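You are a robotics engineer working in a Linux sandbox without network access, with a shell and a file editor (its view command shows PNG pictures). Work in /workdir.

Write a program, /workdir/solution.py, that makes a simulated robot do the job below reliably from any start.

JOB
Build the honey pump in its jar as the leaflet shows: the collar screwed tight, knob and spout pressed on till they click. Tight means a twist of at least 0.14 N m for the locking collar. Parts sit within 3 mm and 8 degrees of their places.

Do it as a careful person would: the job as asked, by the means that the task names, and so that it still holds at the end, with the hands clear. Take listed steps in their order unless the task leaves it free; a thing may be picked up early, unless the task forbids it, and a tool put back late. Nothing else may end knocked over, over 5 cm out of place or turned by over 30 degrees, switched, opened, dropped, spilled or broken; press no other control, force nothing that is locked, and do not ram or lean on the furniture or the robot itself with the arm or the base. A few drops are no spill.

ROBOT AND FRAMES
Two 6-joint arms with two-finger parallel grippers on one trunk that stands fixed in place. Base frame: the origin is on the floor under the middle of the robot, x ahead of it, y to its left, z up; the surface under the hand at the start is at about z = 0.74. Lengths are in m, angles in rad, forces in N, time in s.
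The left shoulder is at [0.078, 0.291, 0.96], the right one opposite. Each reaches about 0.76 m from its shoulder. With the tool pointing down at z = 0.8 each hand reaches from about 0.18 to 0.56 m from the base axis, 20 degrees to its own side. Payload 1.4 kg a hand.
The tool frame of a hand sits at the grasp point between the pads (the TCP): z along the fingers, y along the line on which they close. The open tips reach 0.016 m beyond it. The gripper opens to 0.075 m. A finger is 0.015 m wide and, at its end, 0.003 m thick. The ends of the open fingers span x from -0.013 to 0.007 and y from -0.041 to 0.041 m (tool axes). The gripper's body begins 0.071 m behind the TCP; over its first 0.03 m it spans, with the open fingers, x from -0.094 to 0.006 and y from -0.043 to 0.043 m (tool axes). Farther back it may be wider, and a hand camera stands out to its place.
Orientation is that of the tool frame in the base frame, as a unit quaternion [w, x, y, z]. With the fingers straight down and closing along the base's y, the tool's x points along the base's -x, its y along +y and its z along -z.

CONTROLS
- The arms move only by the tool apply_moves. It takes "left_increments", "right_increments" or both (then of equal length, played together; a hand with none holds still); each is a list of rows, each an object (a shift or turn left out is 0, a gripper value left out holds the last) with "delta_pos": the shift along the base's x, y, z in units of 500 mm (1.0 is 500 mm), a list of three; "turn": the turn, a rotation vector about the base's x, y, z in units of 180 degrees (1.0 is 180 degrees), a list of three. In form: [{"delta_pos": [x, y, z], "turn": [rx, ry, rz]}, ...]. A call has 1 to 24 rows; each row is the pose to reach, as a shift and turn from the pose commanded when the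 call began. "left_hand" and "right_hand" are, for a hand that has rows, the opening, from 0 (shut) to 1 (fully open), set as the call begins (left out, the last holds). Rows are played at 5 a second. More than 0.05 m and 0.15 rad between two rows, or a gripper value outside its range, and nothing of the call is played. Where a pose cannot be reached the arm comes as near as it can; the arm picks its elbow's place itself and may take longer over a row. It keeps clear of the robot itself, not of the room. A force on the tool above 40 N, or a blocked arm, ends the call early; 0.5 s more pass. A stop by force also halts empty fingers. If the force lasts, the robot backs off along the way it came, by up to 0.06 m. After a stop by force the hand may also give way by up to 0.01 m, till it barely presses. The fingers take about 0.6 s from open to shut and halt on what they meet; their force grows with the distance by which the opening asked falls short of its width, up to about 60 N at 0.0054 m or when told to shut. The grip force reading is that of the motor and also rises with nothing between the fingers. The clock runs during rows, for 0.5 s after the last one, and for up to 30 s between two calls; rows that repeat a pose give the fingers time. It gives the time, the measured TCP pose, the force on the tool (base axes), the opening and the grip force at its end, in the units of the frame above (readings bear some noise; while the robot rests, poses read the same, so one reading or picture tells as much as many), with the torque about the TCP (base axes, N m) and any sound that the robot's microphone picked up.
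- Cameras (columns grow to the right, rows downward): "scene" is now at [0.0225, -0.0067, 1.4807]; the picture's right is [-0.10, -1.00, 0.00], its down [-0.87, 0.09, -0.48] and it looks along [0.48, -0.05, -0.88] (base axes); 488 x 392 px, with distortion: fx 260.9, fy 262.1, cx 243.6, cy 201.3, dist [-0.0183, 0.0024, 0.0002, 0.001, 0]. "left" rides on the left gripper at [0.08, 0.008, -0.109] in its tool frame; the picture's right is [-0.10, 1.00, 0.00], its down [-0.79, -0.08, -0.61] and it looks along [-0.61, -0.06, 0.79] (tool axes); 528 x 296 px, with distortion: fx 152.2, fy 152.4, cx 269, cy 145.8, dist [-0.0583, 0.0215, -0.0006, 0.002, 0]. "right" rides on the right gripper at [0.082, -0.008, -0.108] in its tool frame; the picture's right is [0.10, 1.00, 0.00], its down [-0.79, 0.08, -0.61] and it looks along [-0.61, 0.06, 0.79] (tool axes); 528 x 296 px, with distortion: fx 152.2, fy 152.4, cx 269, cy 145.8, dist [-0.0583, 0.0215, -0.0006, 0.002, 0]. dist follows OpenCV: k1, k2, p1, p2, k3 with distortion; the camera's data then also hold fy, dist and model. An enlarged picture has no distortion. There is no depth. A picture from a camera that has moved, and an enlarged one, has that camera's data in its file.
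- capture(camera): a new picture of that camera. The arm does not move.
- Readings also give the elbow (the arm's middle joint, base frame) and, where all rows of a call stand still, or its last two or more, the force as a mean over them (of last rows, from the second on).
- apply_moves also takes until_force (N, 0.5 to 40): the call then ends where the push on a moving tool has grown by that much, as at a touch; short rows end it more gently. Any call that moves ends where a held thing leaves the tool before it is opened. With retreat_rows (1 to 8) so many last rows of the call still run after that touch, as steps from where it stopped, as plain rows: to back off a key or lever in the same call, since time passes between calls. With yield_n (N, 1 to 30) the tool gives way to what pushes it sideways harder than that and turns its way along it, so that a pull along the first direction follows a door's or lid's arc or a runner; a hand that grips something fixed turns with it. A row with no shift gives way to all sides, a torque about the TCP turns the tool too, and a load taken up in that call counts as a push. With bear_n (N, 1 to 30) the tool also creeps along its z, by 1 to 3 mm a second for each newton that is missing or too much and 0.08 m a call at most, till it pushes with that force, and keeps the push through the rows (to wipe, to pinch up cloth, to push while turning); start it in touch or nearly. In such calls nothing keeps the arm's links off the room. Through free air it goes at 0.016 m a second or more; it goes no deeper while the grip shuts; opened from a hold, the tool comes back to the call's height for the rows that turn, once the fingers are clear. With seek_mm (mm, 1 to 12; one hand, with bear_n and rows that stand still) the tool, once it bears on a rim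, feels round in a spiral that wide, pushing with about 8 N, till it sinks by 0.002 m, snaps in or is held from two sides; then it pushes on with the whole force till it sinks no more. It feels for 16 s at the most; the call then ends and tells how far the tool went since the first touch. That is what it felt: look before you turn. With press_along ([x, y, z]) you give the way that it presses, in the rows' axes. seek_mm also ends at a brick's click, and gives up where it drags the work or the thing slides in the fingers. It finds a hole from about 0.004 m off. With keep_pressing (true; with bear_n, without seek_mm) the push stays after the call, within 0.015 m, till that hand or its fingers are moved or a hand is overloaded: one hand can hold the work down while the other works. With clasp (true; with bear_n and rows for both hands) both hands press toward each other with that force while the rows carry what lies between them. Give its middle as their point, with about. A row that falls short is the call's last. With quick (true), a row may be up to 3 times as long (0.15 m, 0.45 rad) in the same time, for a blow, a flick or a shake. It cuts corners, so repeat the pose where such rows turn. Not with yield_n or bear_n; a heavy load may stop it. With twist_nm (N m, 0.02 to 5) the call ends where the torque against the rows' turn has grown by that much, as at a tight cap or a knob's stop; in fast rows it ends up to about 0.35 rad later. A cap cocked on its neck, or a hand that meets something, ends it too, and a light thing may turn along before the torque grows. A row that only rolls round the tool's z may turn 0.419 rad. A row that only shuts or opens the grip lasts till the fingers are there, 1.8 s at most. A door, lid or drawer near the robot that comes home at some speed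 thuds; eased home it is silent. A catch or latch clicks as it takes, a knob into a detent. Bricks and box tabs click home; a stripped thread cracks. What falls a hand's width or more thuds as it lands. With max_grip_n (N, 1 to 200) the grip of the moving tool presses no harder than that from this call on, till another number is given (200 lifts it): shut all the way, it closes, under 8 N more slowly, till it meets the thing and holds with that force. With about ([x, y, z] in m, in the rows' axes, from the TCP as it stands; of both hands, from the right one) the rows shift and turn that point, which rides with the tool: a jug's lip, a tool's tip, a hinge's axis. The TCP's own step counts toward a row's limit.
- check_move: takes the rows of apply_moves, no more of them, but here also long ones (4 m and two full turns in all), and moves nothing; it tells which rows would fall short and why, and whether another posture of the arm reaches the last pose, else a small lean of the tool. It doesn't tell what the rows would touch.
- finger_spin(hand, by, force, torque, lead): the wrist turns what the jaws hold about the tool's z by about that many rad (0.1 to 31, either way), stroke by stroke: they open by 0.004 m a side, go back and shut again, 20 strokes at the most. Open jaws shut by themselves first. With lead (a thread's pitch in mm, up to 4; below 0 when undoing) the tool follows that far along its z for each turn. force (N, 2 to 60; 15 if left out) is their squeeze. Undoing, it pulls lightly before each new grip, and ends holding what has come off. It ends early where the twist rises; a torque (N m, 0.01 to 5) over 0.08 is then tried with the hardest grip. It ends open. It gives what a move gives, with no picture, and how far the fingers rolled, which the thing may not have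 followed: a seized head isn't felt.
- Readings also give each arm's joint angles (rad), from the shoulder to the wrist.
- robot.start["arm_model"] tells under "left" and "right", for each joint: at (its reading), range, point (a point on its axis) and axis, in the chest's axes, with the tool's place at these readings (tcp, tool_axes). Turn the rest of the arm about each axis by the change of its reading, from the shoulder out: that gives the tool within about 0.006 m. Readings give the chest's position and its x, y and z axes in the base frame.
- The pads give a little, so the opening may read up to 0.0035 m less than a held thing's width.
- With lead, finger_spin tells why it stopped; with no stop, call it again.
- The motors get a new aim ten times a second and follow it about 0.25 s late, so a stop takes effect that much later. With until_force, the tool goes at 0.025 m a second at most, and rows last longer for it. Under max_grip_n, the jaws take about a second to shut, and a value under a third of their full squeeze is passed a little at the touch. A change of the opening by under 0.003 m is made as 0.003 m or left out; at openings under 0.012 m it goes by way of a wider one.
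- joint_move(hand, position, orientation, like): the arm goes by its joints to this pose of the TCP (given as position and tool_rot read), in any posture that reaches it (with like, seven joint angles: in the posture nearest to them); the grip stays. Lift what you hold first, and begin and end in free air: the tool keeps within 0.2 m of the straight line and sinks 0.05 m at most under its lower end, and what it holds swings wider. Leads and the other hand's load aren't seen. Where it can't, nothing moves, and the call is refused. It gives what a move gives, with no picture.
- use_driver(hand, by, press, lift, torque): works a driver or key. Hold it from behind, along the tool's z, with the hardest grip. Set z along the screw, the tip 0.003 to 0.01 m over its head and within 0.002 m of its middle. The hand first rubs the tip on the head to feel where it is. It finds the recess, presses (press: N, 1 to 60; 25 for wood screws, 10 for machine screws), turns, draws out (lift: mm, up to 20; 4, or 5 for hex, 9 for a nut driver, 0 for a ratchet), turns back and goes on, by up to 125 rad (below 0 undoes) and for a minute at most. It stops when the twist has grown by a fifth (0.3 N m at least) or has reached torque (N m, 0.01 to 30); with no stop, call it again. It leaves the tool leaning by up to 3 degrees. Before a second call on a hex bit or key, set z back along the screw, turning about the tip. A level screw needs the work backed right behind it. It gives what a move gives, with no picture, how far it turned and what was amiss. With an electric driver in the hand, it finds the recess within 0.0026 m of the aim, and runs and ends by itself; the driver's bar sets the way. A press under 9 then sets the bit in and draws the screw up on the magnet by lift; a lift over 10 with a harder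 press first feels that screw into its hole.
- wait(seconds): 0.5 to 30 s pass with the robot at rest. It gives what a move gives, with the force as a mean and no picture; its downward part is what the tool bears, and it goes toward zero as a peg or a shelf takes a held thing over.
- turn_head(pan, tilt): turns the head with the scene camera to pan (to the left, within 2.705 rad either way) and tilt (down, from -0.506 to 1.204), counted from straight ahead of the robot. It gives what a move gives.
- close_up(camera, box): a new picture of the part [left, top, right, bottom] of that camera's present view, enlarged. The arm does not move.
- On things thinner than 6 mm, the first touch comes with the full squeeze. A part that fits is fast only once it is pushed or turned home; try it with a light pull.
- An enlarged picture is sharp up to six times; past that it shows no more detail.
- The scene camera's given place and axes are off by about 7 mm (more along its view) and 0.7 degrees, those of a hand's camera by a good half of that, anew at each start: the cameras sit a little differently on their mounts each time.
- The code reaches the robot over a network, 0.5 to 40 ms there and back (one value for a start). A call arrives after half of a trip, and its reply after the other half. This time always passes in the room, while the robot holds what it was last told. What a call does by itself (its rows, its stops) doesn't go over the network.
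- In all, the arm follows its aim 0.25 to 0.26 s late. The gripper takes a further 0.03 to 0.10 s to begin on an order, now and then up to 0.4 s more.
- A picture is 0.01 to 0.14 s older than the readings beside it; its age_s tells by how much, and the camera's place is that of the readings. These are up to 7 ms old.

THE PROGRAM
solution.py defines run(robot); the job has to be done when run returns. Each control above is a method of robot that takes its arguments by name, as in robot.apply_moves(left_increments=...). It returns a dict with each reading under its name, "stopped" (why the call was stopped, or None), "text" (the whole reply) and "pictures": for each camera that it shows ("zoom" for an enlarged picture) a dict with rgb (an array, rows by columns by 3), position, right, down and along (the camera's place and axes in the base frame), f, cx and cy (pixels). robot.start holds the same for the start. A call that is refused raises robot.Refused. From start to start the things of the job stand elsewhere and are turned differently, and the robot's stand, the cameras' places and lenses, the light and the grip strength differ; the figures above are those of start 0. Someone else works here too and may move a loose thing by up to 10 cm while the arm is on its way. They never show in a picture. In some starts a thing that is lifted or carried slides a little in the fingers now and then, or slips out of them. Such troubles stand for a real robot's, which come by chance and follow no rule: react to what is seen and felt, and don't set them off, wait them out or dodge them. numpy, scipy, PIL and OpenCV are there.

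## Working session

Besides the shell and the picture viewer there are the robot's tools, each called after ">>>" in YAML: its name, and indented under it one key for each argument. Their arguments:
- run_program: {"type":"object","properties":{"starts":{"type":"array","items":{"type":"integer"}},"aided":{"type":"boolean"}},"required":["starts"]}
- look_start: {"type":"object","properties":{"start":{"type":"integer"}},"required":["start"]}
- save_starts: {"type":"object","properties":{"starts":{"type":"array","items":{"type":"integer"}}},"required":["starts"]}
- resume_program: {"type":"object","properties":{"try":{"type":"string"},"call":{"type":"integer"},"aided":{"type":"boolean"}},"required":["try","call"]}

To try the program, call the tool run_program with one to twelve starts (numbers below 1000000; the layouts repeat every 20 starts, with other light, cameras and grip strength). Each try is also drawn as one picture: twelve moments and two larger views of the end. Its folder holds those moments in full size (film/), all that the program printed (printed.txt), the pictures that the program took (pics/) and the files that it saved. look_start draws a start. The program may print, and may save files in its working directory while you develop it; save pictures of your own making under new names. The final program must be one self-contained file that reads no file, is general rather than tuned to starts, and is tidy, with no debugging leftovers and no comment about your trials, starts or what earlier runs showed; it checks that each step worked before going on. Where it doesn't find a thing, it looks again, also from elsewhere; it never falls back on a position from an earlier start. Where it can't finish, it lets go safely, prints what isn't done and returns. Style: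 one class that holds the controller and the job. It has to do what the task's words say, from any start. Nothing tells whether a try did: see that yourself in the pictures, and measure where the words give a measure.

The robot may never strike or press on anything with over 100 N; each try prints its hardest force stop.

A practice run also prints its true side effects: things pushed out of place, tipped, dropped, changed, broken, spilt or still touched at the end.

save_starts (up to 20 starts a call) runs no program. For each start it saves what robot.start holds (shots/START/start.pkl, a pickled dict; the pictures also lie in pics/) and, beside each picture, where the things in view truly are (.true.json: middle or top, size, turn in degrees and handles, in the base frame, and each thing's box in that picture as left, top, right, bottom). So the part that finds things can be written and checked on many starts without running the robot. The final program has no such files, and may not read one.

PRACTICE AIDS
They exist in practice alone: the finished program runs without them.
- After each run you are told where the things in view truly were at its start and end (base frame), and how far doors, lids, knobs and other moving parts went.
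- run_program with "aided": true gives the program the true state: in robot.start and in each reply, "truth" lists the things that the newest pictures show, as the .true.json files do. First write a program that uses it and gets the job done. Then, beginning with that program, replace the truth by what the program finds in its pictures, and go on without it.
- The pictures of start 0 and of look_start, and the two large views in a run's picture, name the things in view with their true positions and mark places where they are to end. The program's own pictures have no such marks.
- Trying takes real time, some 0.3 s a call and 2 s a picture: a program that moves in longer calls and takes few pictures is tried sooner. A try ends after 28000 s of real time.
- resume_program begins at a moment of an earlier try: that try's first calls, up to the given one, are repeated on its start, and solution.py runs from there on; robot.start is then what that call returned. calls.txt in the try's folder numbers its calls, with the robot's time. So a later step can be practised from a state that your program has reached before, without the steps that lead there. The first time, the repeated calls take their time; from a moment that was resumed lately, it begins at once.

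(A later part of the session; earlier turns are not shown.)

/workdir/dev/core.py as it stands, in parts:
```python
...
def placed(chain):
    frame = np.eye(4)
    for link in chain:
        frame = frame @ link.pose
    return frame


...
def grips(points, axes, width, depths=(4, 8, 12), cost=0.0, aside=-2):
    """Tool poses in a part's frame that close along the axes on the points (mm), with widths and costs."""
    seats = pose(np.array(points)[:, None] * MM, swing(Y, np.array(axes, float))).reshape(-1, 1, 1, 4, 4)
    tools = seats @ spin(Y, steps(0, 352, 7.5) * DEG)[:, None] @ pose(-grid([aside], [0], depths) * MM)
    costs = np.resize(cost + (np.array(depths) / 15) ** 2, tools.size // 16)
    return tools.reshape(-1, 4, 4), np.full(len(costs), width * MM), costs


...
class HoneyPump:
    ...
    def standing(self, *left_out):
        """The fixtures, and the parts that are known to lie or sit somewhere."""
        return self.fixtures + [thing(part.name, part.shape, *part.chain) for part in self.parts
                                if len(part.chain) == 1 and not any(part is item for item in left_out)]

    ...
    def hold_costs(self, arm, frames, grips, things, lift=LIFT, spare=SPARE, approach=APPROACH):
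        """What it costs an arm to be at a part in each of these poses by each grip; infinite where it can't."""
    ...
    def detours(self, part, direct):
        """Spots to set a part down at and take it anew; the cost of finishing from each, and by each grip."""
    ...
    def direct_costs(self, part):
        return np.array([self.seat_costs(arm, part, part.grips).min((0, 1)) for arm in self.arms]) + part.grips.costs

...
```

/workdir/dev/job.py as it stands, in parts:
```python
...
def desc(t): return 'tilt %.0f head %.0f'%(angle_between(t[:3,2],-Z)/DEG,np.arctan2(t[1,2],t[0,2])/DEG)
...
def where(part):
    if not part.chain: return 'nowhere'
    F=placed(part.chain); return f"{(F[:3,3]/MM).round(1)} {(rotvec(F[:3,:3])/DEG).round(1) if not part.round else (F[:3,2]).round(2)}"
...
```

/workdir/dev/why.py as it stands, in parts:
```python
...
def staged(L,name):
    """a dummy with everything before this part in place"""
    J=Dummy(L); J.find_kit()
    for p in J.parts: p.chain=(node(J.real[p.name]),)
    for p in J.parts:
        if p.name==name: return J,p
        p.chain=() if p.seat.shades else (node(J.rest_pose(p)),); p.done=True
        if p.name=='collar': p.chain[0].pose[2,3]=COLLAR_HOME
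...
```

```bash
cd /workdir; cat src/l_job.py; cat src/f_grips.py
```

```text
    # ---- the job

    def set_seats(self):
        """For each part: the gates that it passes, how deep it may be let go, and the height at which it rests."""
        kit, jar = self.kit, Record(name="jar", chain=())

        def gate(host, point, height, within):
            return Record(host=host, point=np.multiply(point, MM), height=height * MM, within=within * MM)

        def seat(height, depths, *gates, clicks=False, shades=None, play=((0.8, 0.8, 3), 2.5)):
            return Record(height=height * MM, depths=np.multiply(depths, MM), gates=gates, clicks=clicks, shades=shades,
                          play=(np.multiply(play[0], MM), np.multiply(play[1], DEG)))
        barrel, outlet, rod = (kit.body, (*BARREL, 112)), (kit.body, (*OUTLET, 103.7)), (kit.plunger, (0, 0, 85))
        kit.body.seat = seat(4.3, [16], gate(jar, (0, 0, JAR_TOP), 0, 6), gate(jar, (0, 0, 18), 0, 1.5),
                             play=((0.6, 0.6, 0.05), (0.05, 0.05, 1)))
        kit.first_ball.seat = seat(20, [-4, -8], gate(*barrel, -8, 2.5), shades=(3, 13.8))
        kit.second_ball.seat = seat(20, [-4, -8], gate(*outlet, -8, 2), shades=(3, 10.7))
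        kit.spring.seat = seat(28, [30, 22, 15], gate(*barrel, 0, 0.6), shades=(10.6, 13.8))
        kit.plunger.seat = seat(83, [35, 25], gate(*barrel, 0, 0.4))
        kit.lid.seat = seat(90.3, [26, 20, 14], gate(kit.body, (0, 7, 165), 0, 3), gate(kit.body, (0, 0, 112), 0, 0.6))
        kit.collar.seat = seat(100.2, [14, 10], gate(*rod, 23, 1), gate(*barrel, 0, 0.6))
        kit.ring.seat = seat(120.4, [25, 18, 12], gate(*rod, 0, 0.8))
        kit.knob.seat = seat(158, [11], gate(*rod, 0, 0.6), clicks=True)
        kit.spout.seat = seat(108.4, [17], gate(*outlet, -16, 0.8), clicks=True)

    def holding(self, arm):
        """The grip as it now is."""
        return Record(tools=inverse(arm.part.chain[1].pose)[None], widths=np.array([arm.width]))

    def holder(self, part):
        return next((arm for arm in self.arms if arm.part is part), None)

    def set_down(self, arm, spots, costs=0.0, limit=np.inf):
        """Sets the held part down at the best of some spots, if that costs less than a limit."""
        part = arm.part
        frames = spots[:, None] @ part.symmetries
        costs = self.hold_costs(arm, frames, self.holding(arm), self.standing(part))[..., 0].T + costs
        if costs.min(initial=np.inf) >= limit:
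            return False
        tool = frames[np.unravel_index(costs.T.argmin(), costs.T.shape)] @ inverse(part.chain[1].pose)
        self.travel(arm, pose(LIFT * Z) @ tool)
        self.glide(arm, pose(8 * MM * Z) @ tool)
        self.glide(arm, pose(-1 * MM * Z) @ tool, 0.06)
        if arm.tool.pose[2, 3] > tool[2, 3] + 8 * MM:
            raise RuntimeError(f"the {part.name} did not come down on the board")
        self.let_go(arm)
        return True

    def bring(self, part):
        """Gets a part into a hand that can put it on its seat; gives the arm, the part's turn and its depth."""
        for _ in range(5):
            if not self.holder(part):
                self.locate(part)
                plan = self.plan_pick(part)
                if (plan.risk > 7 or plan.cost > 26) and self.drag(part, max(12, plan.risk)):
                    continue
                self.lift(self.pick(part, plan))
                part.tried.pop()
            arm = self.holder(part)
            self.measure(arm, carry(self.held_pose(arm), part.shape.middle), part.shape.reach + 25 * MM)
            costs = self.seat_costs(arm, part, self.holding(arm))[..., 0]
            if costs.min() > 20 and self.set_down(arm, *self.detours(part, self.direct_costs(part))[:2], costs.min()):
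                continue
            if np.isfinite(costs.min()):
                depth, turn = np.unravel_index(costs.argmin(), costs.shape)
                return arm, part.symmetries[turn], part.seat.depths[depth]
        raise RuntimeError(f"no grip was found with which the {part.name} goes in")

    def peer(self, part):
        """Looks down a tube for a part: the metal that it shades is as bright as the tube's rim while it is bare."""
        gate, rest = part.seat.gates[0], self.rest_pose(part)
        mouth, (inner, outer) = carry(placed(gate.host.chain), gate.point), part.seat.shades
        for arm in self.view_closely(mouth, (0.17, 0.2, 0.24), lambda sights: -40 * sights[:, 2, 2],
                                     squints=steps(-40, 40, 20) * DEG):
            view = self.look(arm, mouth, 30 * MM)[1]
            shaded = carry(rest, hoop(inner, 0) * MM)
            shaded = shaded[~hidden(placed(view.chain)[:3, 3], shaded, view.things, start=50 * MM)]
            self.shown = view, shaded, mouth + hoop(outer, 0) * MM
            if len(shaded):
                return colours(view, shaded).mean() < 0.32 * colours(view, self.shown[2]).mean()
        return False

    def seated(self, part, hands=()):
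        """Whether the cameras show a part on its seat; one that is yet to click may stand a little proud."""
        rest = self.rest_pose(part)
        if part.seat.shades:
            part.chain = ()
            return self.peer(part)
        hands = hands or self.view_closely(carry(rest, part.shape.middle).clip((-1, -1, 0.1)), (0.2, 0.25, 0.3),
                                           lambda sights: -np.abs(sights[:, 2, 2] + 0.6))
        if not self.watch(part, rest, hands):
            return False
        proud = 2 * (part.seat.clicks and not self.clicked)
        off = twist(rest, placed(part.chain)) / np.r_[np.array([3, 3, 3 + proud]) * MM, np.array([6, 6, 5]) * DEG]
        return np.abs(off[:5 if part.round else 6]).max() < 1

    def leave(self, arm, helpers=()):
        """Leaves the held part on its seat, pressed if it clicks, and sees that it is there."""
        part = arm.part
        if part.seat.clicks:
            self.press(arm)
        self.let_go(arm)
        if not self.seated(part, [arm, *helpers]):
            raise RuntimeError(f"the {part.name} is not home")

    def install(self, part):
        """Puts a part on its seat; if it doesn't click by the grip that brought it, it is gripped anew."""
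        elsewhere = not part.offered or self.holder(part) or (part.chain and not on_pump(placed(part.chain)))
        if elsewhere or not self.seated(part):
            arm, turn, depth = self.bring(part)
            self.clicked, part.offered = False, True
            self.follow_kit()
            self.leave(arm, self.put(arm, turn, depth))
        if part.seat.clicks and not self.clicked:
            self.leave(self.pick(part, self.plan_pick(part)))
            if not self.clicked:
                raise RuntimeError(f"the {part.name} has not clicked")
        part.done = True

    def turn_collar(self, arm, stroke, pace, force, most):
        """One stroke and the way back with open fingers; gives the twist at its end, infinite if it was stopped."""
        self.grasp(arm, COLLAR_WIDTH, force)
        arm.push = 4.0
        free = self.drive(arm, stroke[::2], pace, twist_nm=most)
        felt = self.reply[arm.name + "_ft_torque"][2] if free else np.inf
        arm.push = 0.0
        self.set_fingers(arm, COLLAR_WIDTH + RELEASE)
        reached = length(stroke - arm.angles).argmin()
        self.drive(arm, [*stroke[reached:0:-2], stroke[0]])
        return felt

    def tighten(self, collar):
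        """Screws the collar down; once it resists, it has to stand a slow turn with a hard grip as well."""
        arm, grips = self.plan_strokes()
        self.set_fingers(arm, COLLAR_WIDTH + RELEASE)
        home = pose(np.r_[self.rest_pose(collar)[:2, 3], COLLAR_HOME])
        self.travel(arm, home @ grips[0] @ pose(-APPROACH * Z))
        self.look(arm, home[:3, 3], 50 * MM)
        self.close_in(arm, home @ grips[0], grips[0, :3, 2])
        stroke = np.array([motor_angles(arm, home @ grip) for grip in grips])
        for _ in range(350 // len(stroke)):
            if (self.turn_collar(arm, stroke, 0.9, 28, 0.2) > 0.6 * TIGHT
                    and self.turn_collar(arm, stroke[:9], 0.25, 45, TIGHT) > TIGHT):
                break
        else:
            raise RuntimeError("the collar does not come tight")
        self.back_off(arm, COLLAR_WIDTH + RELEASE)
        collar.seat.height = COLLAR_HOME
        if not self.seated(collar):
            raise RuntimeError("the collar is tight, but not down on the lid")

    def stand_down(self):
        """Clears the hands from the work; what they hold is set down on the board."""
        for arm in self.arms:
            arm.push = 0.0
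            with contextlib.suppress(*self.troubles):
                close = self.gaps(arm, arm.angles[None], self.standing())[0] < 12 * MM
                if arm.part:
                    if close:
                        self.lift(arm)
                    self.set_down(arm, self.free_spots(arm.part, arm.part.rests))
                elif close:
                    self.back_off(arm, arm.width + RELEASE)
        for arm in self.arms:
            with contextlib.suppress(*self.troubles):
                self.park(arm)

    def persist(self, step, *arguments):
        """Tries a step till it works; tells whether it did."""
        for _ in range(ATTEMPTS):
            try:
                if self.scene.chain and step != self.find_kit:
                    self.follow_kit()
                step(*arguments)
                return True
            except self.troubles as trouble:
                print(f"Trouble: {trouble}.")
                self.stand_down()
        return False

    def build(self):
        tasks = [("find the kit", self.find_kit), ("find the parts", self.find_parts)]
        for part in self.parts:
            tasks.append((f"fit the {part.name}", self.install, part))
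            if part is self.kit.collar:
                tasks.append(("tighten the collar", self.tighten, part))
        while tasks and self.persist(*tasks[0][1:]):
            tasks.pop(0)
        self.stand_down()
        print("Not done: " + ", ".join(task[0] for task in tasks) if tasks else "The pump is built.")


def run(robot):
    HoneyPump(robot).build()


# ---------------------------------------------------------------- the parts and the ways to hold them

SPARE = 14 * MM
RELEASE = 8 * MM
APPROACH = 45 * MM
HOVER = 24 * MM
LIFT = 45 * MM
CELL = 4 * MM
DETOUR = 4.0
ATTEMPTS = 8
TIGHT = 0.26
SKEWS = np.vstack([0 * Z, *[hoop(angle * DEG, 0, count=8)[1:, (0, 2, 1)] for angle in (14, 25)]])
SQUAT = "lid", "collar", "ring", "knob"
GAZES = unit([(0, 0, -1), (0.3, -1, -1), (0.3, 1, -1), (1, 0, -1)])


def finger_room(tools, openings, things):
    return np.min([clearance(tools @ pose(np.multiply.outer(side * openings / 2, Y)), FINGER_BEADS[side], things)
                   for side in (-1, 1)], 0)


def hand_room(tools, openings, things):
    """The least gap between a hand and things; the palm has to keep farther off than the fingers."""
    palm = clearance(tools, PALM_BEADS, things, 36 * MM)
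    return np.minimum(finger_room(tools, openings, things), np.clip(palm / 3, palm - 6 * MM, palm))


def limb_room(frames, things):
    return np.min([clearance(frames[:, k], balls, things) for k, balls in LIMB_BEADS.items()], 0)


def footprint(things, reach):
    """A map of what things cover, seen from above, that reaches so many cells from the origin."""
    covered = np.zeros((2 * reach + 1,) * 2, np.uint8)
    for item in things:
        for piece in item.shape.solids:
            cells = np.round(carry(placed(item.chain), piece.corners)[:, 1::-1] / CELL + reach).astype(np.int32)
            cv2.fillConvexPoly(covered, cv2.convexHull(cells), 1)
    return covered


def grips(points, axes, width, depths=(4, 8, 12), cost=0.0, aside=-2):
    """Tool poses in a part's frame that close along the axes on the points (mm), with widths and costs."""
    seats = pose(np.array(points)[:, None] * MM, swing(Y, np.array(axes, float))).reshape(-1, 1, 1, 4, 4)
    tools = seats @ spin(Y, steps(0, 352, 7.5) * DEG)[:, None] @ pose(-grid([aside], [0], depths) * MM)
    costs = np.resize(cost + (np.array(depths) / 15) ** 2, tools.size // 16)
    return tools.reshape(-1, 4, 4), np.full(len(costs), width * MM), costs


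def fitting(item, tools, openings, ways):
    """Which grips the open fingers can slide into along these ways without touching the part itself."""
    return np.min([hand_room(pose(-back * MM * ways) @ tools, openings, [item]) for back in (0, 8, 16, 28)], 0) > 2 * MM


def kit_part(name, ups, tries, *ways, tint="plain", force=60, weight=0.0, turns=True, flips=False):
    """A part of the pump. Ups are its directions that may point up as it lies; it may be alike when turned or flipped."""
    form = SHAPES[name.split()[-1]]
    symmetries = spin(Z, steps(0, 345, 15) * DEG if turns else [0.0])
    if flips:
        symmetries = np.vstack([symmetries, pose(2 * form.middle, rot(np.pi * X)) @ symmetries])
    tools, widths, costs = map(np.concatenate, zip(*ways))
    item = thing(name, form)
    free = (hand_room(tools, widths + 3 * MM, [item]) > 1 * MM) & fitting(item, tools, widths + SPARE, tools[:, :3, 2])
    points = np.vstack([form.corners, form.edges[form.edges[:, 6] == 0, :3]])
    rests = np.unique([up for up in unit(ups) if up[2] > -0.9], axis=0)
    return Record(name=name, shape=form, ups=unit(ups), rests=rests, tries=tries, tint=tint, force=force, weight=weight, round=turns,
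                  symmetries=symmetries, grips=Record(tools=tools[free], widths=widths[free], costs=costs[free]),
                  beads=beads(points[thinned(len(points), 97)] / MM, 0), chain=(), views=[], tried=[],
                  offered=False, done=False,
                  guesses=[pose(np.r_[tee, 14] * MM) for tee in TEES if "ball" in name])


def kit_parts():
    """The parts in the leaflet's order."""
    around, upright = hoop(1, 0, count=24)[1:], hoop(1, 0, count=12)[1:, ::-1]
    return [
        kit_part("body", [Z, X, -X], 40000, grips([(*BARREL, 100)], around, 31.6, (2, 8)),
                 grips([(*OUTLET, 90)], around, 24.5, (2, 8), 0.4), grips([(*BARREL, 55)], [Y, -Y], 31.6, (2, 8)),
                 weight=3.8, turns=False),
        *[kit_part(name, [Z], 3000, grips([(0, 0, 0)], [Y], 16, (9, 11.5), aside=0.5), force=10)
          for name in ("first ball", "second ball")],
        kit_part("spring", [Z, -Z, X], 20000, grips(grid([0], [0], (7, 14, 27.5)), [Y], 22), force=15, flips=True),
        kit_part("plunger", [Z, Z, X - 0.09 * Z], 10000, grips(grid([0], [0], (58, 72)), [Y], 9.7),
                 grips(grid([0], [0], (30, 44)), [Y], 9.7, (8, 12), 0.3), grips([(0, 0, 6.5)], [Y], 22.5, (8, 12), 0.3)),
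        kit_part("lid", [Z], 15000, grips(grid([38.2], (-12, 0, 12), [19]), [X, -X], 9.5),
                 grips(grid([38.2], [0], (17, 23)), [Y, -Y], 48.8, (4, 8, 11, 13), 0.3), weight=1.0, turns=False),
        kit_part("collar", [Z, Z, -Z, X], 20000, grips(grid([0], [0], (14, 19)), [Y], 42.3)),
        kit_part("ring", [Z, -Z, X], 3000, grips(grid([0], [0], (5.5, 7.5)), [Y], 23.6, (8, 11, 13.5)),
                 tint="yellow", force=25, flips=True),
        kit_part("knob", [Z, -Z, X], 4000, grips(grid([0], [0], (6, 9)), [Y], 38, (8, 11, 13)),
                 grips([(0, 0, 13)], [Y], 38, (8, 11, 13), 0.5), tint="red"),
        kit_part("spout", [(x, side, z) for x, z in ((0, -0.27), (0.15, 0.27)) for side in (-1, 1)], 60000,
                 grips([(0, 0, 8)], around, 25, (6, 11)),
                 grips([(-1, 0, 25)], [Y, -Y], 10.6, (6, 11)),
                 grips(grid((-28, -50), [0], [35.7]), upright, 10.6, (8, 12), 1.0), turns=False)]
```

```bash
cd /workdir; cat src/k_handle.py src/i_survey.py
```

```text
    # ---- handling

    def pick(self, part, plan):
        """Takes hold of a part; gives the arm that has it."""
        if not np.isfinite(plan.cost):
            raise RuntimeError(f"no hand can get at the {part.name}")
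        arm, grip = plan.arm, plan.grip @ plan.skew
        planned = placed(part.chain) @ grip
        part.tried.append(planned[:3, 2])
        self.set_fingers(arm, plan.width + plan.spare)
        way = planned[:3, 2] if plan.along else -Z
        self.travel(arm, pose(-APPROACH * way) @ planned)
        if not self.confirm(arm, part) or length(twist(planned, placed(part.chain) @ grip) * REACH) > 8 * MM:
            raise RuntimeError(f"the {part.name} was not where it had been")
        tool = placed(part.chain) @ grip
        # On the board's edge, the finger on the low side has to touch first, or the part is pushed off.
        sides = ground(carry(tool, np.outer((plan.width / 2, -plan.width / 2), Y) + 8 * MM * Z))
        self.close_in(arm, tool @ pose(2.5 * MM * np.sign(sides[0] - sides[1]) * Y), way)
        self.grasp(arm, plan.width, part.force)
        slip = twist(tool, arm.tool.pose) * (1, 0, 1, 0, 1, 0)
        held = node(inverse(twisted(plan.grip, slip)), 2 * MM, 3 * DEG)
        arm.part, part.width, part.chain, part.views, part.guesses = part, arm.width, (arm.tool, held), [], []
        return arm

    def drag(self, part, limit):
        """Draws a part to a better place with the shut fingertips on top of it; tells whether there was a way."""
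        plan = self.plan_drag(part, limit)
        if plan:
            arm, tool, shift = plan
            self.set_fingers(arm, 0)
            self.travel(arm, pose(HOVER * Z) @ tool)
            self.line_up(arm, pose(4 * MM * Z) @ tool, -Z, 1.5 * MM, 15 * MM * Z)
            self.glide(arm, pose(-2 * MM * Z) @ tool, 0.1)
            arm.push = 2.0
            self.glide(arm, pose(shift - 2 * MM * Z) @ tool, 0.15)
            arm.push = 0.0
            self.glide(arm, pose(shift + HOVER * Z) @ tool)
            part.guesses = list(pose(np.outer((0, 1), shift)) @ placed(part.chain))
            part.chain, part.views, part.tried = (), [], []
        return bool(plan)

    def close_in(self, arm, tool, way):
        """Brings the open fingers along a way to a grip."""
        for back, within in (0.6 * APPROACH, 2.5 * MM), (0, 1.2 * MM):
            self.glide(arm, pose(-back * way) @ tool)
            self.line_up(arm, pose(-back * way) @ tool, way, within)

    def grasp(self, arm, width, force):
        """Shuts the fingers gently, and then firmly if they have met something of this width."""
        self.set_fingers(arm, 0, 8)
        if abs(arm.width - width) > 3.5 * MM:
            self.back_off(arm, width + SPARE)
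            raise RuntimeError("the fingers missed the part")
        self.set_fingers(arm, 0, force)

    def lift(self, arm):
        """Raises the held part straight up, clear of what it stood on."""
        held, top = self.held_pose(arm), self.gate_pose(arm.part.seat.gates[0])[2, 3] + HOVER
        self.glide(arm, pose((top - held[2, 3] if on_pump(held) else LIFT) * Z) @ true_links(arm, arm.wanted)[6])

    def back_off(self, arm, opening):
        """Opens the fingers and draws the hand back along them."""
        self.set_fingers(arm, opening)
        self.glide(arm, arm.tool.pose @ pose(-APPROACH * Z))

    def let_go(self, arm):
        part, arm.part = arm.part, None
        part.chain = node(arm.tool.pose @ part.chain[1].pose, 3 * MM, 5 * DEG),
        self.back_off(arm, arm.width + RELEASE + 1 * MM)

    def held_pose(self, arm):
        return arm.tool.pose @ arm.part.chain[1].pose

    def measure(self, arm, around, radius, helpers=(), hosts=()):
        """Places the held part in the hand, and what it is to go on, by all cameras that can see them."""
        part, held = arm.part, arm.part.chain[1]
        hands = [arm, *helpers]
        views = [view for hand in hands for view in self.look(hand, around, radius)]
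        views.append(self.snap(self.scene, around, radius))
        zooms = views[1::2] + views[-1:]
        pivots = [0] if "ball" in part.name else steps(-24, 24, 2)
        slips = twist_grid(steps(-12, 12, 1.5), [0], steps(-12, 12, 1.5), [0], pivots, [0])
        pad = pose(8 * MM * Z)
        slips, doubt = pad @ twisted(np.eye(4), slips) @ inverse(pad), length(slips / np.repeat([8 * MM, 16 * DEG], 3))
        motions = arm.tool.pose @ slips @ inverse(arm.tool.pose)
        scores = sum(try_motions(view, motions, max(1.0, 0.7 * MM * view.size[1] / 2 / radius), [part.name])
                     for view in zooms)
        held.pose = held.prior = slips[(scores - 0.04 * doubt).argmax()] @ held.pose
        nodes = [held, self.scene.chain[0], *[hand.tool for hand in helpers]]
        nodes += [host.chain[0] for host in hosts if host.chain]
        names = [part.name, *LANDMARKS, *[host.name for host in hosts]]
        fit(views, nodes, np.array([1.5, 1, 0.6, 0.3, 0]) * MM, names)
        for link in nodes[2 + len(helpers):]:
            link.prior = link.pose
        return zooms

    def attend(self, arm, point, descent):
        """Sends the free hand to watch a point from across the line of sight of this arm, which is to descend."""
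        helper, own = self.other(arm), unit(point - placed(arm.chain)[:3, 3])
        lowered = [thing(item.name, item.shape, node(pose(-descent * Z)), *item.chain, margin=5 * MM)
                   for item in arm.things]

        def worth(sights):
            return np.abs(np.cross(sights[:, :3, 2], own)[:, 2]) + 0.3 * sights[:, 2, 2]
        return [helper] * self.go_to_watch(helper, point, (0.24, 0.28, 0.33, 0.4), worth, lowered)

    def tool_over(self, arm, gate, turn, height):
        """The tool's pose with the held part so high over a gate."""
        return pose(height * Z) @ self.gate_pose(gate) @ turn @ inverse(arm.part.chain[1].pose)

    def offset(self, arm, gate, turn):
        """How far the held part is from entering a gate."""
        mouth = carry(placed(gate.host.chain), gate.point)
        return carry(arm.tool.pose @ inverse(self.tool_over(arm, gate, turn, 0)), mouth) - mouth

    def align(self, arm, gate, turn, helpers):
        """Brings the held part to just over a gate."""
        part = arm.part
        for allowed in np.array([1.2, 1.2, 1.6, 2]) * gate.within:
            mouth = carry(placed(gate.host.chain), gate.point)
            middle = (mouth + carry(self.held_pose(arm), part.shape.middle)) / 2
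            self.measure(arm, middle, 0.8 * part.shape.reach + 25 * MM, helpers, [gate.host])
            miss, tool = self.offset(arm, gate, turn), self.tool_over(arm, gate, turn, 5 * MM)
            if length(miss[:2]) < allowed and miss[2] < 9 * MM:
                return
            if miss[2] > 12 * MM:
                self.glide(arm, tool)
            point = carry(inverse(self.tool_over(arm, gate, turn, 0)), carry(placed(gate.host.chain), gate.point))
            self.line_up(arm, tool, -Z, gate.within, point)
            if gate.within > 1.2 * MM:
                return

    def seek(self, arm, force=5):
        """Feels round on a rim till the held part sinks in."""
        self.send(arm, [arm.aim] * 2, bear_n=force, seek_mm=4, press_along=[0, 0, -1])

    def put(self, arm, turn, depth):
        """Lowers the held part through the gates of its seat, watched by the other hand."""
        gates = arm.part.seat.gates
        self.travel(arm, self.tool_over(arm, gates[0], turn, HOVER))
        descent = self.held_pose(arm)[2, 3] - self.gate_pose(gates[-1])[2, 3] + depth
        helpers = self.attend(arm, carry(placed(gates[-1].host.chain), gates[-1].point).clip((-1, -1, 0.1)), descent)
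        for gate in gates:
            for _ in range(4):
                self.align(arm, gate, turn, helpers)
                below = min(depth, 9 * MM)
                self.glide(arm, self.tool_over(arm, gate, turn, -below), 0.06)
                if self.offset(arm, gate, turn)[2] > 5.5 * MM - below:
                    self.seek(arm)
                if self.offset(arm, gate, turn)[2] < 5.5 * MM - below:
                    break
                self.glide(arm, self.tool_over(arm, gate, turn, 12 * MM))
            else:
                raise RuntimeError(f"the {arm.part.name} did not go in")
        if depth > below:
            self.glide(arm, self.tool_over(arm, gate, turn, -depth), 0.15)
        return helpers

    def press(self, arm):
        """Pushes the held part home, harder by steps and then rocking it, till it clicks or the arm can do no more."""
        part, gate = arm.part, arm.part.seat.gates[-1]
        offs = length(twist(self.gate_pose(gate) @ part.symmetries, self.held_pose(arm))[:, 3:])
        turn, rocks = part.symmetries[offs.argmin()], [spin(axis, 2.5 * DEG) for axis in (Y, -Y, X, -X)]
        arm.push = 33
        while np.abs(yielding(arm, arm.wanted)).max() > MOST_YIELD:
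            arm.push -= 1
        efforts = [(push, np.eye(4)) for push in range(arm.push, 7, -3)][::-1] + [(arm.push, rock) for rock in rocks]
        for push, rock in efforts:
            arm.push = push
            if self.clicked or not self.glide(arm, self.tool_over(arm, gate, rock @ turn, -part.seat.depths[0])):
                break
        arm.push = 0.0
        self.glide(arm, self.tool_over(arm, gate, turn, part.seat.height - self.gate_pose(gate)[2, 3]))

    # ---- finding the parts

    def look_over(self, gaze):
        """Views of the whole board from the scene camera, and from both hands along a line of sight."""
        for arm in self.arms:
            self.park(arm)
        views = self.scene_views()
        for arm in self.arms:
            for x in -0.13, 0.08:
                around = np.array([x, 0.11 * arm.side, 0.02])
                if self.go_to_watch(arm, around, (0.34, 0.39, 0.45),
                                    lambda sights: sights[:, :3, 2] @ gaze + 0.5 * np.abs(sights[:, 1, 1] * gaze[2])):
                    views += self.look(arm, around, 0.135)[1:]
            self.park(arm)
        return views

    def survey(self, gaze, views):
        """Adds views of the board to these, and places every loose part that they show."""
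        views = views + self.look_over(gaze)
        loose = [part for part in self.parts if not part.done and len(part.chain) < 2]
        for part in loose:
            part.guesses = [placed(part.chain)] if part.chain else part.guesses
            part.chain, views = (), showing(views, part)
        order = "knob ring lid body collar spout plunger spring ball".split()
        for afresh in False, True:
            for part in sorted(loose, key=lambda part: order.index(part.name.split()[-1])):
                if not part.chain and (afresh or part.guesses):
                    found = [clues(view) for view in views]
                    frames = [*part.guesses, *(likely_poses(part, found, self.chance) if afresh else ())]
                    part.score, link = best_fit(part, frames, found)
                    if part.score > (0.1 if afresh else 0.18):
                        part.chain, views = (link,), showing(views, part, link)
        for part in loose:
            part.views = views
        return views

    def confirm(self, arm, part, afresh=False):
        """Refines a loose part's place by a hand's camera; one that isn't there is forgotten."""
        if on_pump(placed(part.chain)):
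            return self.watch(part, placed(part.chain), [arm])
        middle = carry(placed(part.chain), part.shape.middle)
        views = showing(part.views + self.look(arm, middle, part.shape.reach + 30 * MM)[1:], part)
        found, link = [clues(view) for view in views], node(placed(part.chain), 3 * MM, 5 * DEG)
        if afresh:
            near = SEARCH_AREA[length((SEARCH_AREA - middle)[:, :2]) < 20 * MM]
            link = best_fit(part, [link.pose, *likely_poses(part, found, self.chance, near)], found)[1] or link
        fit_part(part, link, showing(views, part, link), (3 * MM, 2 * MM, 1 * MM, 0.5 * MM, 0))
        part.score = support(part, link.pose, found[-1])
        part.chain, part.views = (link,), views
        if part.score < 0.08 and agreement(showing(views[-1:], part, link), part.name)[0] < 0.29:
            part.chain, part.views, part.guesses = (), views[-1:], []
        return bool(part.chain)

    def watch(self, part, frame, hands):
        """Places a part that is on the pump, near a pose; one that the cameras don't show there is forgotten."""
        link = node(frame, *part.seat.play)
        around, radius = carry(frame, part.shape.middle), part.shape.reach + 25 * MM
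        views = [self.look(hand, around, radius)[1] for hand in hands] + [self.snap(self.scene, around, radius)]
        views = showing(views, part, link)
        shifts = grid(steps(-4, 4, 1), steps(-4, 4, 1), steps(-8, 16, 1)) * MM
        scores = sum(try_motions(view, pose(shifts), 1.5, [part.name]) for view in views) - length(shifts * (30, 30, 8))
        link.pose, link.prior = pose(shifts[scores.argmax()] * [(1, 1, 1), Z]) @ frame
        fit(views, [link], np.array([1.5, 1, 0.6, 0]) * MM, [part.name])
        part.score = agreement(views, part.name)[0]
        part.chain = (link,) if part.score > 0.3 else ()
        self.shown = views
        return bool(part.chain)

    def view_closely(self, point, distances, worth, **options):
        """Sends the nearer hand, or else the other one, to look at a point; gives those that got there."""
        for arm in sorted(self.arms, key=lambda arm: length(arm.foot[:3, 3] - point)):
            self.park(self.other(arm))
            if not arm.part and self.go_to_watch(arm, point, distances, worth, **options):
                return [arm]
        return []

    def inspect(self, part):
        """Has a close look at a loose part, from a side from which it has not been seen yet."""
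        middle = carry(placed(part.chain), part.shape.middle)
        seen = unit([X, *[middle - placed(view.chain)[:3, 3] for view in part.views]])

        def worth(sights):
            return np.minimum(angle_between(sights[:, None, :3, 2], seen).min(1), 0.6)
        hands = self.view_closely(middle, (0.26, 0.32, 0.4), worth, screens=self.standing(part))
        return not hands or self.confirm(hands[0], part, afresh=True)

    def locate(self, part):
        views = []
        for gaze in GAZES:
            if part.chain and self.inspect(part):
                return
            views = self.survey(gaze, views + part.views[-1:] * (len(part.views) == 1))
        if not part.chain or not self.inspect(part):
            raise RuntimeError(f"the {part.name} was not found")

    def find_parts(self):
        views = []
        for gaze in GAZES:
            if not all(part.chain for part in self.parts):
                views = self.survey(gaze, views)
```

```bash
cd /workdir; cat dev/dummy.py dev/dsum dev/why.py dev/plans.py dev/asdummy.py; cat dev/job.py
```

```text
"""kinematic dummy: planning and routing without a simulator"""
import sys; sys.path.insert(0,'/workdir/dev')
from job import *
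import job
class Fake:
    Refused=KeyError; n=0; now=0
class Dummy(Job):
    def __init__(s,layout):
        f=Fake(); f.start=pickle.load(open(f'/workdir/shots/{layout}/start.pkl','rb')); s.layout=layout
        super().__init__(f); s.most_troubles=1; s.references=False; s.verbose=0; s.rows=0; s.target=None
        s.real=pickle.load(open(f'/workdir/dev/poses{layout}.pkl','rb')); s.strokes=0
    def find_kit(s):
        T=truth_of(s.layout); o=np.array(T['jar']['centre'])*(1,1,0)+(0,0,.754); s.set_kit(pose(o))
        for a in s.arms:
            a.mount.pose=a.mount.prior; s.jump(a,a.rest)
        s.scene.chain=(node(inverse(pose(o))@told_camera(s.scene.lens)),)
    def jump(s,arm,q): arm.aim=arm.wanted=arm.angles=q; s.renew(arm)
    def trim(s,*a): pass
    def send(s,arm,aims,**o):
        s.rows+=len(aims); s.robot.n+=1+len(aims)//24; s.robot.now+=len(aims)*.2+.5
        if len(aims): arm.aim=aims[-1]
        arm.angles=arm.wanted
        if arm.name+'_hand' in o: arm.width=max(o[arm.name+'_hand']*FULL_OPENING,s.target or 0)
        s.renew(arm); return True
    def grasp(s,arm,width,force): s.target=width; HoneyPump.grasp(s,arm,width,force); s.target=None
    def survey(s,gaze,views):
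        s.look_over(gaze)
        for p in s.parts:
            if not p.done and not p.chain: p.chain=(node(s.real[p.name]),)
        return []
    def scene_views(s): return []
    def look(s,*a): return [None,None]
    def confirm(s,arm,part,afresh=False): return True
    def measure(s,*a,**k): return []
    def watch(s,part,frame,hands): part.chain=(node(frame),); P('   watch',part.name,[h.name for h in hands]); return True
    def peer(s,part):
        gate=part.seat.gates[0]; mouth=carry(placed(gate.host.chain),gate.point)
        h=s.view_closely(mouth,(0.17,0.2,0.24),lambda sights:-40*sights[:,2,2],squints=steps(-40,40,20)*DEG)
        P('   peer',[(a.name,(placed(a.chain)[:3,3]-mouth).round(3)) for a in h]); return bool(h)
    def press(s,arm):
        q=arm.wanted; f=links(q); arm.push=33
        while np.abs(yielding(arm,q)).max()>MOST_YIELD: arm.push-=1
        P('   press lever %.0f most push %.0f'%(length((f[6]-f[3])[:2,3])/MM,arm.push),q.round(2)); arm.push=0; s.clicked=True
    def glide(s,*a,**k): return HoneyPump.glide(s,*a,**k)
    def turn_collar(s,arm,stroke,*a):
        HoneyPump.turn_collar(s,arm,stroke,*a); s.strokes+=len(stroke)*5
        if s.strokes>1080: P('   strokes of',len(stroke),arm.name); return np.inf
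        return 0.
    def follow_kit(s): pass
    def drag(s,part,limit):
        r=super().drag(part,limit)
        if r: s.real[part.name]=part.guesses[1]
        return r
    def drive(s,arm,route,*a,**k):
        lw=leeway(np.array(route)).min()
        if lw<0: P('   LEEWAY %.2f'%lw,[f.name for f in traceback.extract_stack()[-6:-1]])
        return super().drive(arm,route,*a,**k)
job.save_state=lambda *a: None
if __name__=='__main__':
    for L in map(int,sys.argv[1:]):
        LOG[0]=open(f'/tmp/dummy{L}.txt','w'); t=time.time(); J=Dummy(L)
        try: J.build()
        except Exception: P(traceback.format_exc())
        import resource; print(L,'real %.0f sim %.0f mem %.0f'%(time.time()-t,J.robot.now,resource.getrusage(0).ru_maxrss/1e3),flush=True)
#!/bin/bash
for L in "$@"; do echo "== $L $(tail -1 /tmp/dummy$L.txt | cut -c1-50)"; grep -h "plan\|set_down\|TROUBLE\|route\|LEEWAY\|press\|peer \[\]\|Error" /tmp/dummy$L.txt | sed 's/  */ /g; s/\[ /[/g; s/(np.float64(inf),)//' | awk '!(/TROUBLE/ && seen++>0)' | grep -v "plan.*\[[0-3]\.[0-9]* *[0-9.]* *\]" | cut -c1-125; done
import sys; sys.path.insert(0,'/workdir/dev')
from dummy import *
def staged(L,name):
    """a dummy with everything before this part in place"""
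    J=Dummy(L); J.find_kit()
    for p in J.parts: p.chain=(node(J.real[p.name]),)
    for p in J.parts:
        if p.name==name: return J,p
        p.chain=() if p.seat.shades else (node(J.rest_pose(p)),); p.done=True
        if p.name=='collar': p.chain[0].pose[2,3]=COLLAR_HOME
def why(J,part,frames=None):
    frames=(placed(part.chain) if frames is None else frames)@part.symmetries; g=part.grips; things=J.standing(part)
    tools=(frames[:,None]@g.tools).reshape(-1,4,4); op=np.resize(g.widths,len(tools))+SPARE
    for arm in J.arms:
        ok=tools[:,2,2]<.2; out=[ok.sum()]
        for up,back in (0,0),(LIFT,0),(0,APPROACH):
            ok&=leeway(motor_angles(arm,pose(up*Z)@tools@pose(-back*Z)))>.04; out.append(ok.sum())
        T,O=tools[ok],op[ok]; s=''
        if len(T):
            labels=[]; R=[]
            for up,back in (0,0),(LIFT/2,0),(LIFT,0),(0,APPROACH):
                U=pose(up*Z)@T@pose(-back*Z)
                for it in things:
                    R.append(np.min([clearance(U@pose(np.multiply.outer(sd*O/2,Y)),FINGER_BEADS[sd],[it]) for sd in(-1,1)],0)); labels.append(f'F{up/MM:.0f}.{back/MM:.0f}:{it.name}')
                    R.append((lambda g:np.maximum(g-.006,g/3))(clearance(U,PALM_BEADS,[it],.036))); labels.append(f'P{up/MM:.0f}.{back/MM:.0f}:{it.name}')
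            fr=true_links(arm,motor_angles(arm,T))
            for it in things:
                for k,b in LIMB_BEADS.items(): R.append(clearance(fr[:,k],b,[it])-.003); labels.append(f'L{k}:{it.name}')
            R=np.array(R); k=R.min(0).argmax()
            s=f'best room {R.min(0)[k]/MM:.1f} '+desc(T[k])+' '+' '.join(f'{n}={r/MM:.1f}' for n,r in zip(labels,R[:,k]) if r<min(3*MM,R.min(0)[k]+4*MM))+f' free {(R.min(0)>.5*MM).sum()}'
        c=J.hold_costs(arm,frames,g,things)
        print('  ',arm.name,'reach',*out,s,'final',np.isfinite(c).sum(),'direct',np.isfinite(J.seat_costs(arm,part,g).min((0,1))).sum())
if __name__=='__main__':
  for a in sys.argv[1:]:
    L,name=a.split(':'); J,p=staged(int(L),name.replace('_',' ')); print(a,where(p),'jar',(inverse(J.arms[0].foot)[:2,3]+(0.06,.3)).round(3)); why(J,p)
import sys; sys.path.insert(0,'/workdir/dev')
from why import *
for L in map(int,sys.argv[1:]):
    for name in 'body','first ball','second ball','spring','plunger','lid','collar','ring','knob','spout':
        J,p=staged(L,name); J.robot.n=L; J.plan_pick(p)
import sys; sys.path.insert(0,'/workdir/dev')
from dummy import *
def as_dummy(path):
    J=offline(path); J.__class__=Dummy; f=Fake(); f.n=J.robot.n; J.robot=f; J.troubles=(RuntimeError,ValueError)
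    J.most_troubles=1; J.references=False; J.verbose=0; J.rows=0; J.target=None; J.strokes=0
    J.real={p.name:placed(p.chain) for p in J.parts}
    return J
"""dev harness: logs the methods, saves overlays and states"""
import sys; sys.path.insert(0,'/workdir/dev')
from kit import *
import kit
SHOTS=[]; LOG=[None]
def truth_err(J,part):
    T=truth_of(J.layout); n=part.name.split()[-1]
    if n not in T or n=='ball' or 'jar' not in T or not part.chain: return ''
    o=np.array(T['jar']['centre'])*(1,1,0)+(0,0,.754); F=placed(part.chain)
    tilt=angle_between(F[:3,2],Z)/DEG; tt=T[n].get('tilt',0)
    if n in('ring','spring'): tilt=min(tilt,180-tilt); tt=min(tt,180-tt)
    return '%.1f/%.0f'%(length(carry(F,part.shape.middle)+o-T[n]['centre'])/MM,tilt-tt)
def layout_of(): return int(os.getcwd().split('start')[-1].split('_')[0])%20
class Slim(pickle.Pickler):
    def persistent_id(s,o): return 'T' if isinstance(o,np.ndarray) and o.dtype==np.float32 and o.ndim==3 and o.shape[2]==3 and o.shape[0]>200 else None
class Fat(pickle.Unpickler):
    def persistent_load(s,pid): return None
def load(path):
    J,n=Fat(open('/workdir/runs/'+path+'.pkl','rb')).load(); T={}
    for p in J.parts:
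        for v in p.views:
            if v.tensor is None:
                if id(v.rgb) not in T: T[id(v.rgb)]=make_view(dict(rgb=v.rgb,f=1,cx=0,cy=0,position=Z,right=X,down=Y,along=Z)).tensor
                v.tensor=T[id(v.rgb)]
    return J,n
def save_state(J,name):
    r,t=J.robot,J.troubles; J.robot=J.troubles=J.shown=None
    with open(name+'.pkl','wb') as f: Slim(f).dump((J,r.n))
    J.robot,J.troubles=r,t; P(f'== state {name} at call {r.n}')
def desc(t): return 'tilt %.0f head %.0f'%(angle_between(t[:3,2],-Z)/DEG,np.arctan2(t[1,2],t[0,2])/DEG)
def P(*a): print(*a,flush=True,file=LOG[0] or sys.stdout)
def where(part):
    if not part.chain: return 'nowhere'
    F=placed(part.chain); return f"{(F[:3,3]/MM).round(1)} {(rotvec(F[:3,:3])/DEG).round(1) if not part.round else (F[:3,2]).round(2)}"
class Job(HoneyPump):
    verbose=1
    def tag(s): return f'[{s.robot.n}]'
    def shot(s,views,text,names=None):
        for k,v in enumerate(views):
            im=draw(v,1,rad=.55,text=f'{s.robot.n} {text}' if not k else '',names=names)
            views[k]=v; SHOTS.append(cv2.resize(im,(round(im.shape[1]*296/im.shape[0]),296)))
        os.makedirs('s',exist_ok=True); cv2.imwrite(f's/{s.robot.n:04d}.jpg',np.hstack(SHOTS),[1,90]); SHOTS.clear()
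    def take(s,reply):
        super().take(reply)
        extra=[l[:170] for l in reply['text'].split('\n') if not l.startswith(('time_s','left_','right_','chest','head pan','left joints','right joints','stops so far'))]
        if extra: P(s.tag(),'!!',extra,[a.angles.round(2) for a in s.arms] if 'reach' in reply['text'] else '')
    def persist(s,step,*a):
        name=step.__name__+('_'+a[0].name.replace(' ','_') if a else ''); s.finished=getattr(s,'finished',[])
        if name in s.finished: return True
        def logged(*a):
            try: step(*a)
            except Exception as e:
                tb=traceback.extract_tb(e.__traceback__)
                P(s.tag(),'TROUBLE',name,repr(e)[:200],' < '.join(f.name for f in tb[::-1] if f.filename.endswith('core.py')))
                if not isinstance(e,RuntimeError): P(traceback.format_exc())
                s.trouble_count=getattr(s,'trouble_count',0)+1
                if s.trouble_count>s.most_troubles: raise KeyError('too many troubles')
                raise
        ok=super().persist(logged,*a)
        P(s.tag(),'DONE' if ok else 'FAILED',name,'t=%.0f'%s.reply['time_s'])
        if ok:
            s.finished.append(name)
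            if name!='find_kit': save_state(s,name.replace('install_',''))
        return ok
    def survey(s,gaze,views):
        V=super().survey(gaze,views)
        P(s.tag(),'survey',' | '.join(f'{p.name[:4]} {p.score:.2f} {truth_err(s,p)}' for p in s.parts if not p.done and len(p.chain)<2))
        mont([draw(v,1,rad=.6) for v in V[-8:]],f'survey{s.robot.n}.png',4,1); return V
    def confirm(s,arm,part,afresh=False):
        was=placed(part.chain); r=super().confirm(arm,part,afresh)
        if on_pump(was): return r
        P(s.tag(),'confirm',part.name,arm.name,'%.2f'%part.score,'agree %.2f'%agreement(showing(part.views[-1:],part,*(part.chain or (node(was),))),part.name)[0],truth_err(s,part),mm(twist(was,placed(part.chain))) if r else 'GONE')
        s.shot(showing(part.views[-1:],part,*(part.chain or (node(was),))),f'{part.name} {part.score:.2f}'); return r
    def plan_pick(s,part):
        t=time.process_time(); r=super().plan_pick(part); P(s.tag(),'plan',part.name,r.arm.name,np.round([r.cost,r.risk],2),'w %.1f'%(r.width/MM),desc(placed(part.chain)@r.grip@r.skew),'SKEW%.0f'%(length(rotvec(r.skew[:3,:3]))/DEG)*bool(not r.along),'at',where(part),'%.0fs'%(time.process_time()-t)); return r
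    def plan_drag(s,part,limit):
        t=time.process_time(); r=super().plan_drag(part,limit); P(s.tag(),'plan_drag',r and (r[0].name,desc(r[1]),(r[2]/MM).round()),'%.0fs'%(time.process_time()-t)); return r
    def set_down(s,arm,*a):
        part=arm.part; r=super().set_down(arm,*a); P(s.tag(),'set_down',r,where(part),a[2:]); return r
    def put(s,arm,turn,depth):
        P(s.tag(),'put',arm.part.name,arm.name,desc(s.tool_over(arm,arm.part.seat.gates[0],turn,0)),depth/MM,'cost %.1f'%s.seat_costs(arm,arm.part,s.holding(arm)).min())
        h=super().put(arm,turn,depth); P(s.tag(),'  in, offset',(s.offset(arm,arm.part.seat.gates[-1],turn)/MM).round(1),'helpers',len(h)); return h
    def line_up(s,arm,tool,direction,within,point=(0,0,0)):
        e=lambda: ((carry(arm.tool.pose,point)-carry(tool,point))/MM).round(1)
        n=s.robot.n; m0=e()
        try: super().line_up(arm,tool,direction,within,point)
        finally:
            if s.verbose and s.robot.n>n: P(s.tag(),'  line_up',s.robot.n-n,m0,'->',e())
    def watch(s,part,frame,hands):
        r=super().watch(part,frame,hands); V=s.shown
        P(s.tag(),'watch',part.name,'%.2f'%part.score,where(part),np.round([agreement([v],part.name)[0] for v in V],2)); s.shot(V,'watch '+part.name); return r
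    def peer(s,part):
        s.shown=None; r=super().peer(part)
        if s.shown:
            v,a,b=s.shown; B=colours(v,b).mean(1); A=colours(v,a).mean(1) if len(a) else np.zeros(1)
            P(s.tag(),'peer',part.name,r,'n',len(a),'spot %.0f rim %.0f/%.0f ratio %.2f'%(A.mean(),B.mean(),np.median(B),A.mean()/B.mean()),'eye',(placed(v.chain)[:3,3]/MM).round())
            s.shot([v],'peer '+part.name,names=['x']); pickle.dump((slim(v),a,b),open(f'peer{s.robot.n}_{part.name[:2]}_{int(part.offered)}.pk','wb'))
        else: P(s.tag(),'peer',part.name,'NO POSTURE')
        return r
    def install(s,part):
        if part.seat.shades and not part.offered and s.references: s.peer(part)
        super().install(part)
    def follow_kit(s):
        was=s.scene.chain[0]; super().follow_kit()
        if s.scene.chain[0] is not was: P(s.tag(),'KIT MOVED',mm(twist(np.eye(4),s.scene.chain[0].prior@inverse(was.prior))))
    def find_route(s,arm,goal,strays,margin):
        t=time.process_time(); r=super().find_route(arm,goal,strays,margin); t=time.process_time()-t
        if strays: P(s.tag(),'   route',arm.name,margin,r is not None,'%.1fs'%t,arm.angles.round(2),goal.round(2),(s.gaps(arm,np.array([arm.angles,goal]),s.standing())/MM).round())
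        return r
    def turn_collar(s,arm,stroke,*a):
        v,s.verbose=s.verbose,0
        try: r=super().turn_collar(arm,stroke,*a)
        finally: s.verbose=v
        P(s.tag(),'  stroke',arm.name,len(stroke),r); return r
    def glide(s,arm,tool,*a,**k):
        r=super().glide(arm,tool,*a,**k)
        if s.verbose>1 or not r or arm.push: P(s.tag(),'  glide',arm.push,((arm.tool.pose-tool)[:3,3]/MM).round(1),'F',s.reply[arm.name+'_wrist_force'],s.reply[arm.name+'_ft_torque'])
        return r
    def grasp(s,arm,width,force):
        try: super().grasp(arm,width,force)
        finally:
            if s.verbose: P(s.tag(),'  grasp %.1f -> %.1f  %.0fN'%(width/MM,arm.width/MM,s.reply[arm.name+'_grasp_force']))
    def measure(s,arm,around,radius,helpers=(),hosts=()):
        held=arm.part.chain[1]; was=held.pose; F0=s.held_pose(arm); H=[placed(h.chain) for h in hosts]; V=super().measure(arm,around,radius,helpers,hosts)
        d=held.pose@inverse(was); F=s.held_pose(arm)
        P(s.tag(),'measure',arm.part.name,'slip',mm(twist(np.eye(4),d)),'at',(F[:3,3]/MM).round(1),(F[:2,2]/DEG).round(1),'agree',np.round([agreement([v],arm.part.name)[0] for v in V],2),*[f'host {where(h)}' for h in hosts if h.chain])
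        s.shot(V,'measure '+arm.part.name); return V
def resume(robot,path):
    spy=Spy(robot); J,spy.n=load(path); J.robot=spy; J.troubles=RuntimeError,ValueError,robot.Refused
    refresh(J); J.reply=robot.start; return spy,J
def refresh(J):
    for p,q in zip(J.parts,kit_parts()):
        for k,v in vars(q).items():
            if k not in('chain','views','done','guesses','offered','tried') or not hasattr(p,k): setattr(p,k,v)
    J.set_seats(); J.trouble_count=0
def offline(path):
    J,n=load(path); J.robot=Record(n=n); refresh(J); return J
def near(J,arm,q,w=None,within=.06):
    f=true_links(arm,q); w=arm.width if w is None else w
    for it in J.standing():
        it=Record(**{**vars(it),'margin':0})
        r=[min(clearance(f[6]@pose(s*w/2*Y),FINGER_BEADS[s],[it],.1) for s in(-1,1)),clearance(f[6],PALM_BEADS,[it],.1)]+[clearance(f[k],b,[it],.1) for k,b in LIMB_BEADS.items()]
        if min(r)<within: print('   ',it.name,(np.array(r)/MM).round())
def play(robot,state=None,references=False,most=6,verbose=1):
    t0=time.time(); LOG[0]=open('log.txt','w')
    if state: spy,J=resume(robot,state)
    else: spy=Spy(robot); J=Job(spy); J.layout=layout_of()
    J.references,J.most_troubles,J.verbose=references,most,verbose
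    try: J.build()
    except Exception as e: P(traceback.format_exc()); print('CRASH',repr(e))
    import resource; print('real %.0f cpu %.0f mem %.0f'%(time.time()-t0,time.process_time(),resource.getrusage(0).ru_maxrss/1e3))
```

```bash
cd /workdir/dev; export OMP_NUM_THREADS=1 OPENBLAS_NUM_THREADS=1; cat > /tmp/lid.py <<'E'
import sys; sys.path.insert(0,'/workdir/dev')
from why import *
for L in map(int,sys.argv[1:]):
    J,p=staged(L,'lid'); things=J.standing(p)
    d=J.direct_costs(p)
    frames=placed(p.chain)@p.symmetries
    picks=np.array([J.hold_costs(a,frames,p.grips,things).min(0) for a in J.arms])
    spots,bs,bg=J.detours(p,d)
    holds=np.array([J.hold_costs(a,spots[:,None]@p.symmetries,p.grips,things).min(1) for a in J.arms])
    print(L,where(p),'direct n',np.isfinite(d).sum(1),d.min(1).round(1),'picks n',np.isfinite(picks).sum(1),picks.min(1).round(1),'spots',len(spots),'finite',np.isfinite(bs).sum(),'best %.1f'%bs.min(),'total %.1f'%(picks+bg).min(), 'one-step',np.isfinite((holds+d[:,None]).min((0,2))).sum())
    for side in 0,1:
        for k in np.argsort(d[side])[:3]:
            if np.isfinite(d[side,k]): print('    ',side,'%.1f'%d[side,k],desc(p.grips.tools[k]),'w %.0f'%(p.grips.widths[k]/MM))
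    print('    spot xy',np.unique((spots[:,:2,3]/MM/30).round()*30,axis=0).astype(int).tolist())
E
python3 /tmp/lid.py 17 14 1 16 4 2>&1 | cut -c1-260
```

```text
17 [  65.2 -205.5    0. ] [  -0.   -0. -133.] direct n [1 1] [14.5 13.7] picks n [ 0 29] [inf 0.8] spots 44 finite 0 best inf total inf one-step 0
     0 14.5 tilt 75 head -0 w 49
     1 13.7 tilt 75 head -0 w 49
    spot xy [[0, -180], [0, -150], [30, -210], [60, -210], [60, -180], [60, 150], [60, 180], [60, 210]]
14 [  76.5 -175.3    0. ] [  -0.    -0.  -103.8] direct n [ 7 10] [5.7 2.2] picks n [ 0 31] [inf 0.7] spots 46 finite 33 best 12.1 total inf one-step 1
     0 5.7 tilt 82 head -90 w 10
     0 5.7 tilt 82 head -90 w 10
     0 5.9 tilt 82 head -90 w 10
     1 2.2 tilt 83 head 90 w 10
     1 2.4 tilt 83 head 90 w 10
     1 2.5 tilt 83 head 90 w 10
    spot xy [[-120, 30], [-60, -150], [-30, -180], [0, -180], [60, -210], [60, -180], [60, 150], [60, 180], [60, 210]]
1 [ -18.  -227.2    0. ] [  -0.    -0.  -177.2] direct n [9 3] [2.2 6.7] picks n [  0 134] [inf 0.6] spots 44 finite 19 best 7.8 total 22.9 one-step 2
     0 2.2 tilt 82 head -90 w 10
     0 2.4 tilt 82 head -90 w 10
     0 2.7 tilt 82 head -90 w 10
     1 6.7 tilt 83 head 90 w 10
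     1 7.6 tilt 83 head 90 w 10
     1 13.8 tilt 75 head -0 w 49
    spot xy [[-30, -180], [0, -180], [0, -150], [30, -210], [60, -210], [60, -180], [60, 150], [60, 180], [60, 210]]
16 [  40.  -201.3    0. ] [ -0.    0.  162.2] direct n [17 36] [1.7 2.1] picks n [  0 173] [inf 0.5] spots 42 finite 42 best 6.7 total 12.2 one-step 16
     0 1.7 tilt 75 head -90 w 10
     0 1.8 tilt 82 head -90 w 10
     0 1.9 tilt 75 head -90 w 10
     1 2.1 tilt 60 head 90 w 10
     1 2.3 tilt 53 head 90 w 10
     1 2.5 tilt 60 head 90 w 10
    spot xy [[0, -180], [60, -210], [60, -180], [60, -150], [60, 150], [60, 180], [60, 210]]
4 [  35.2 -175.4    0. ] [ 0.   0.  -0.1] direct n [17 36] [1.7 2.1] picks n [ 0 40] [inf 0.5] spots 38 finite 38 best 6.7 total 10.5 one-step 15
     0 1.7 tilt 75 head -90 w 10
     0 1.8 tilt 82 head -90 w 10
     0 1.9 tilt 75 head -90 w 10
     1 2.1 tilt 60 head 90 w 10
     1 2.3 tilt 53 head 90 w 10
     1 2.5 tilt 60 head 90 w 10
    spot xy [[-120, -90], [-120, -60], [60, -210], [60, -180], [60, 150], [60, 180], [60, 210]]
```

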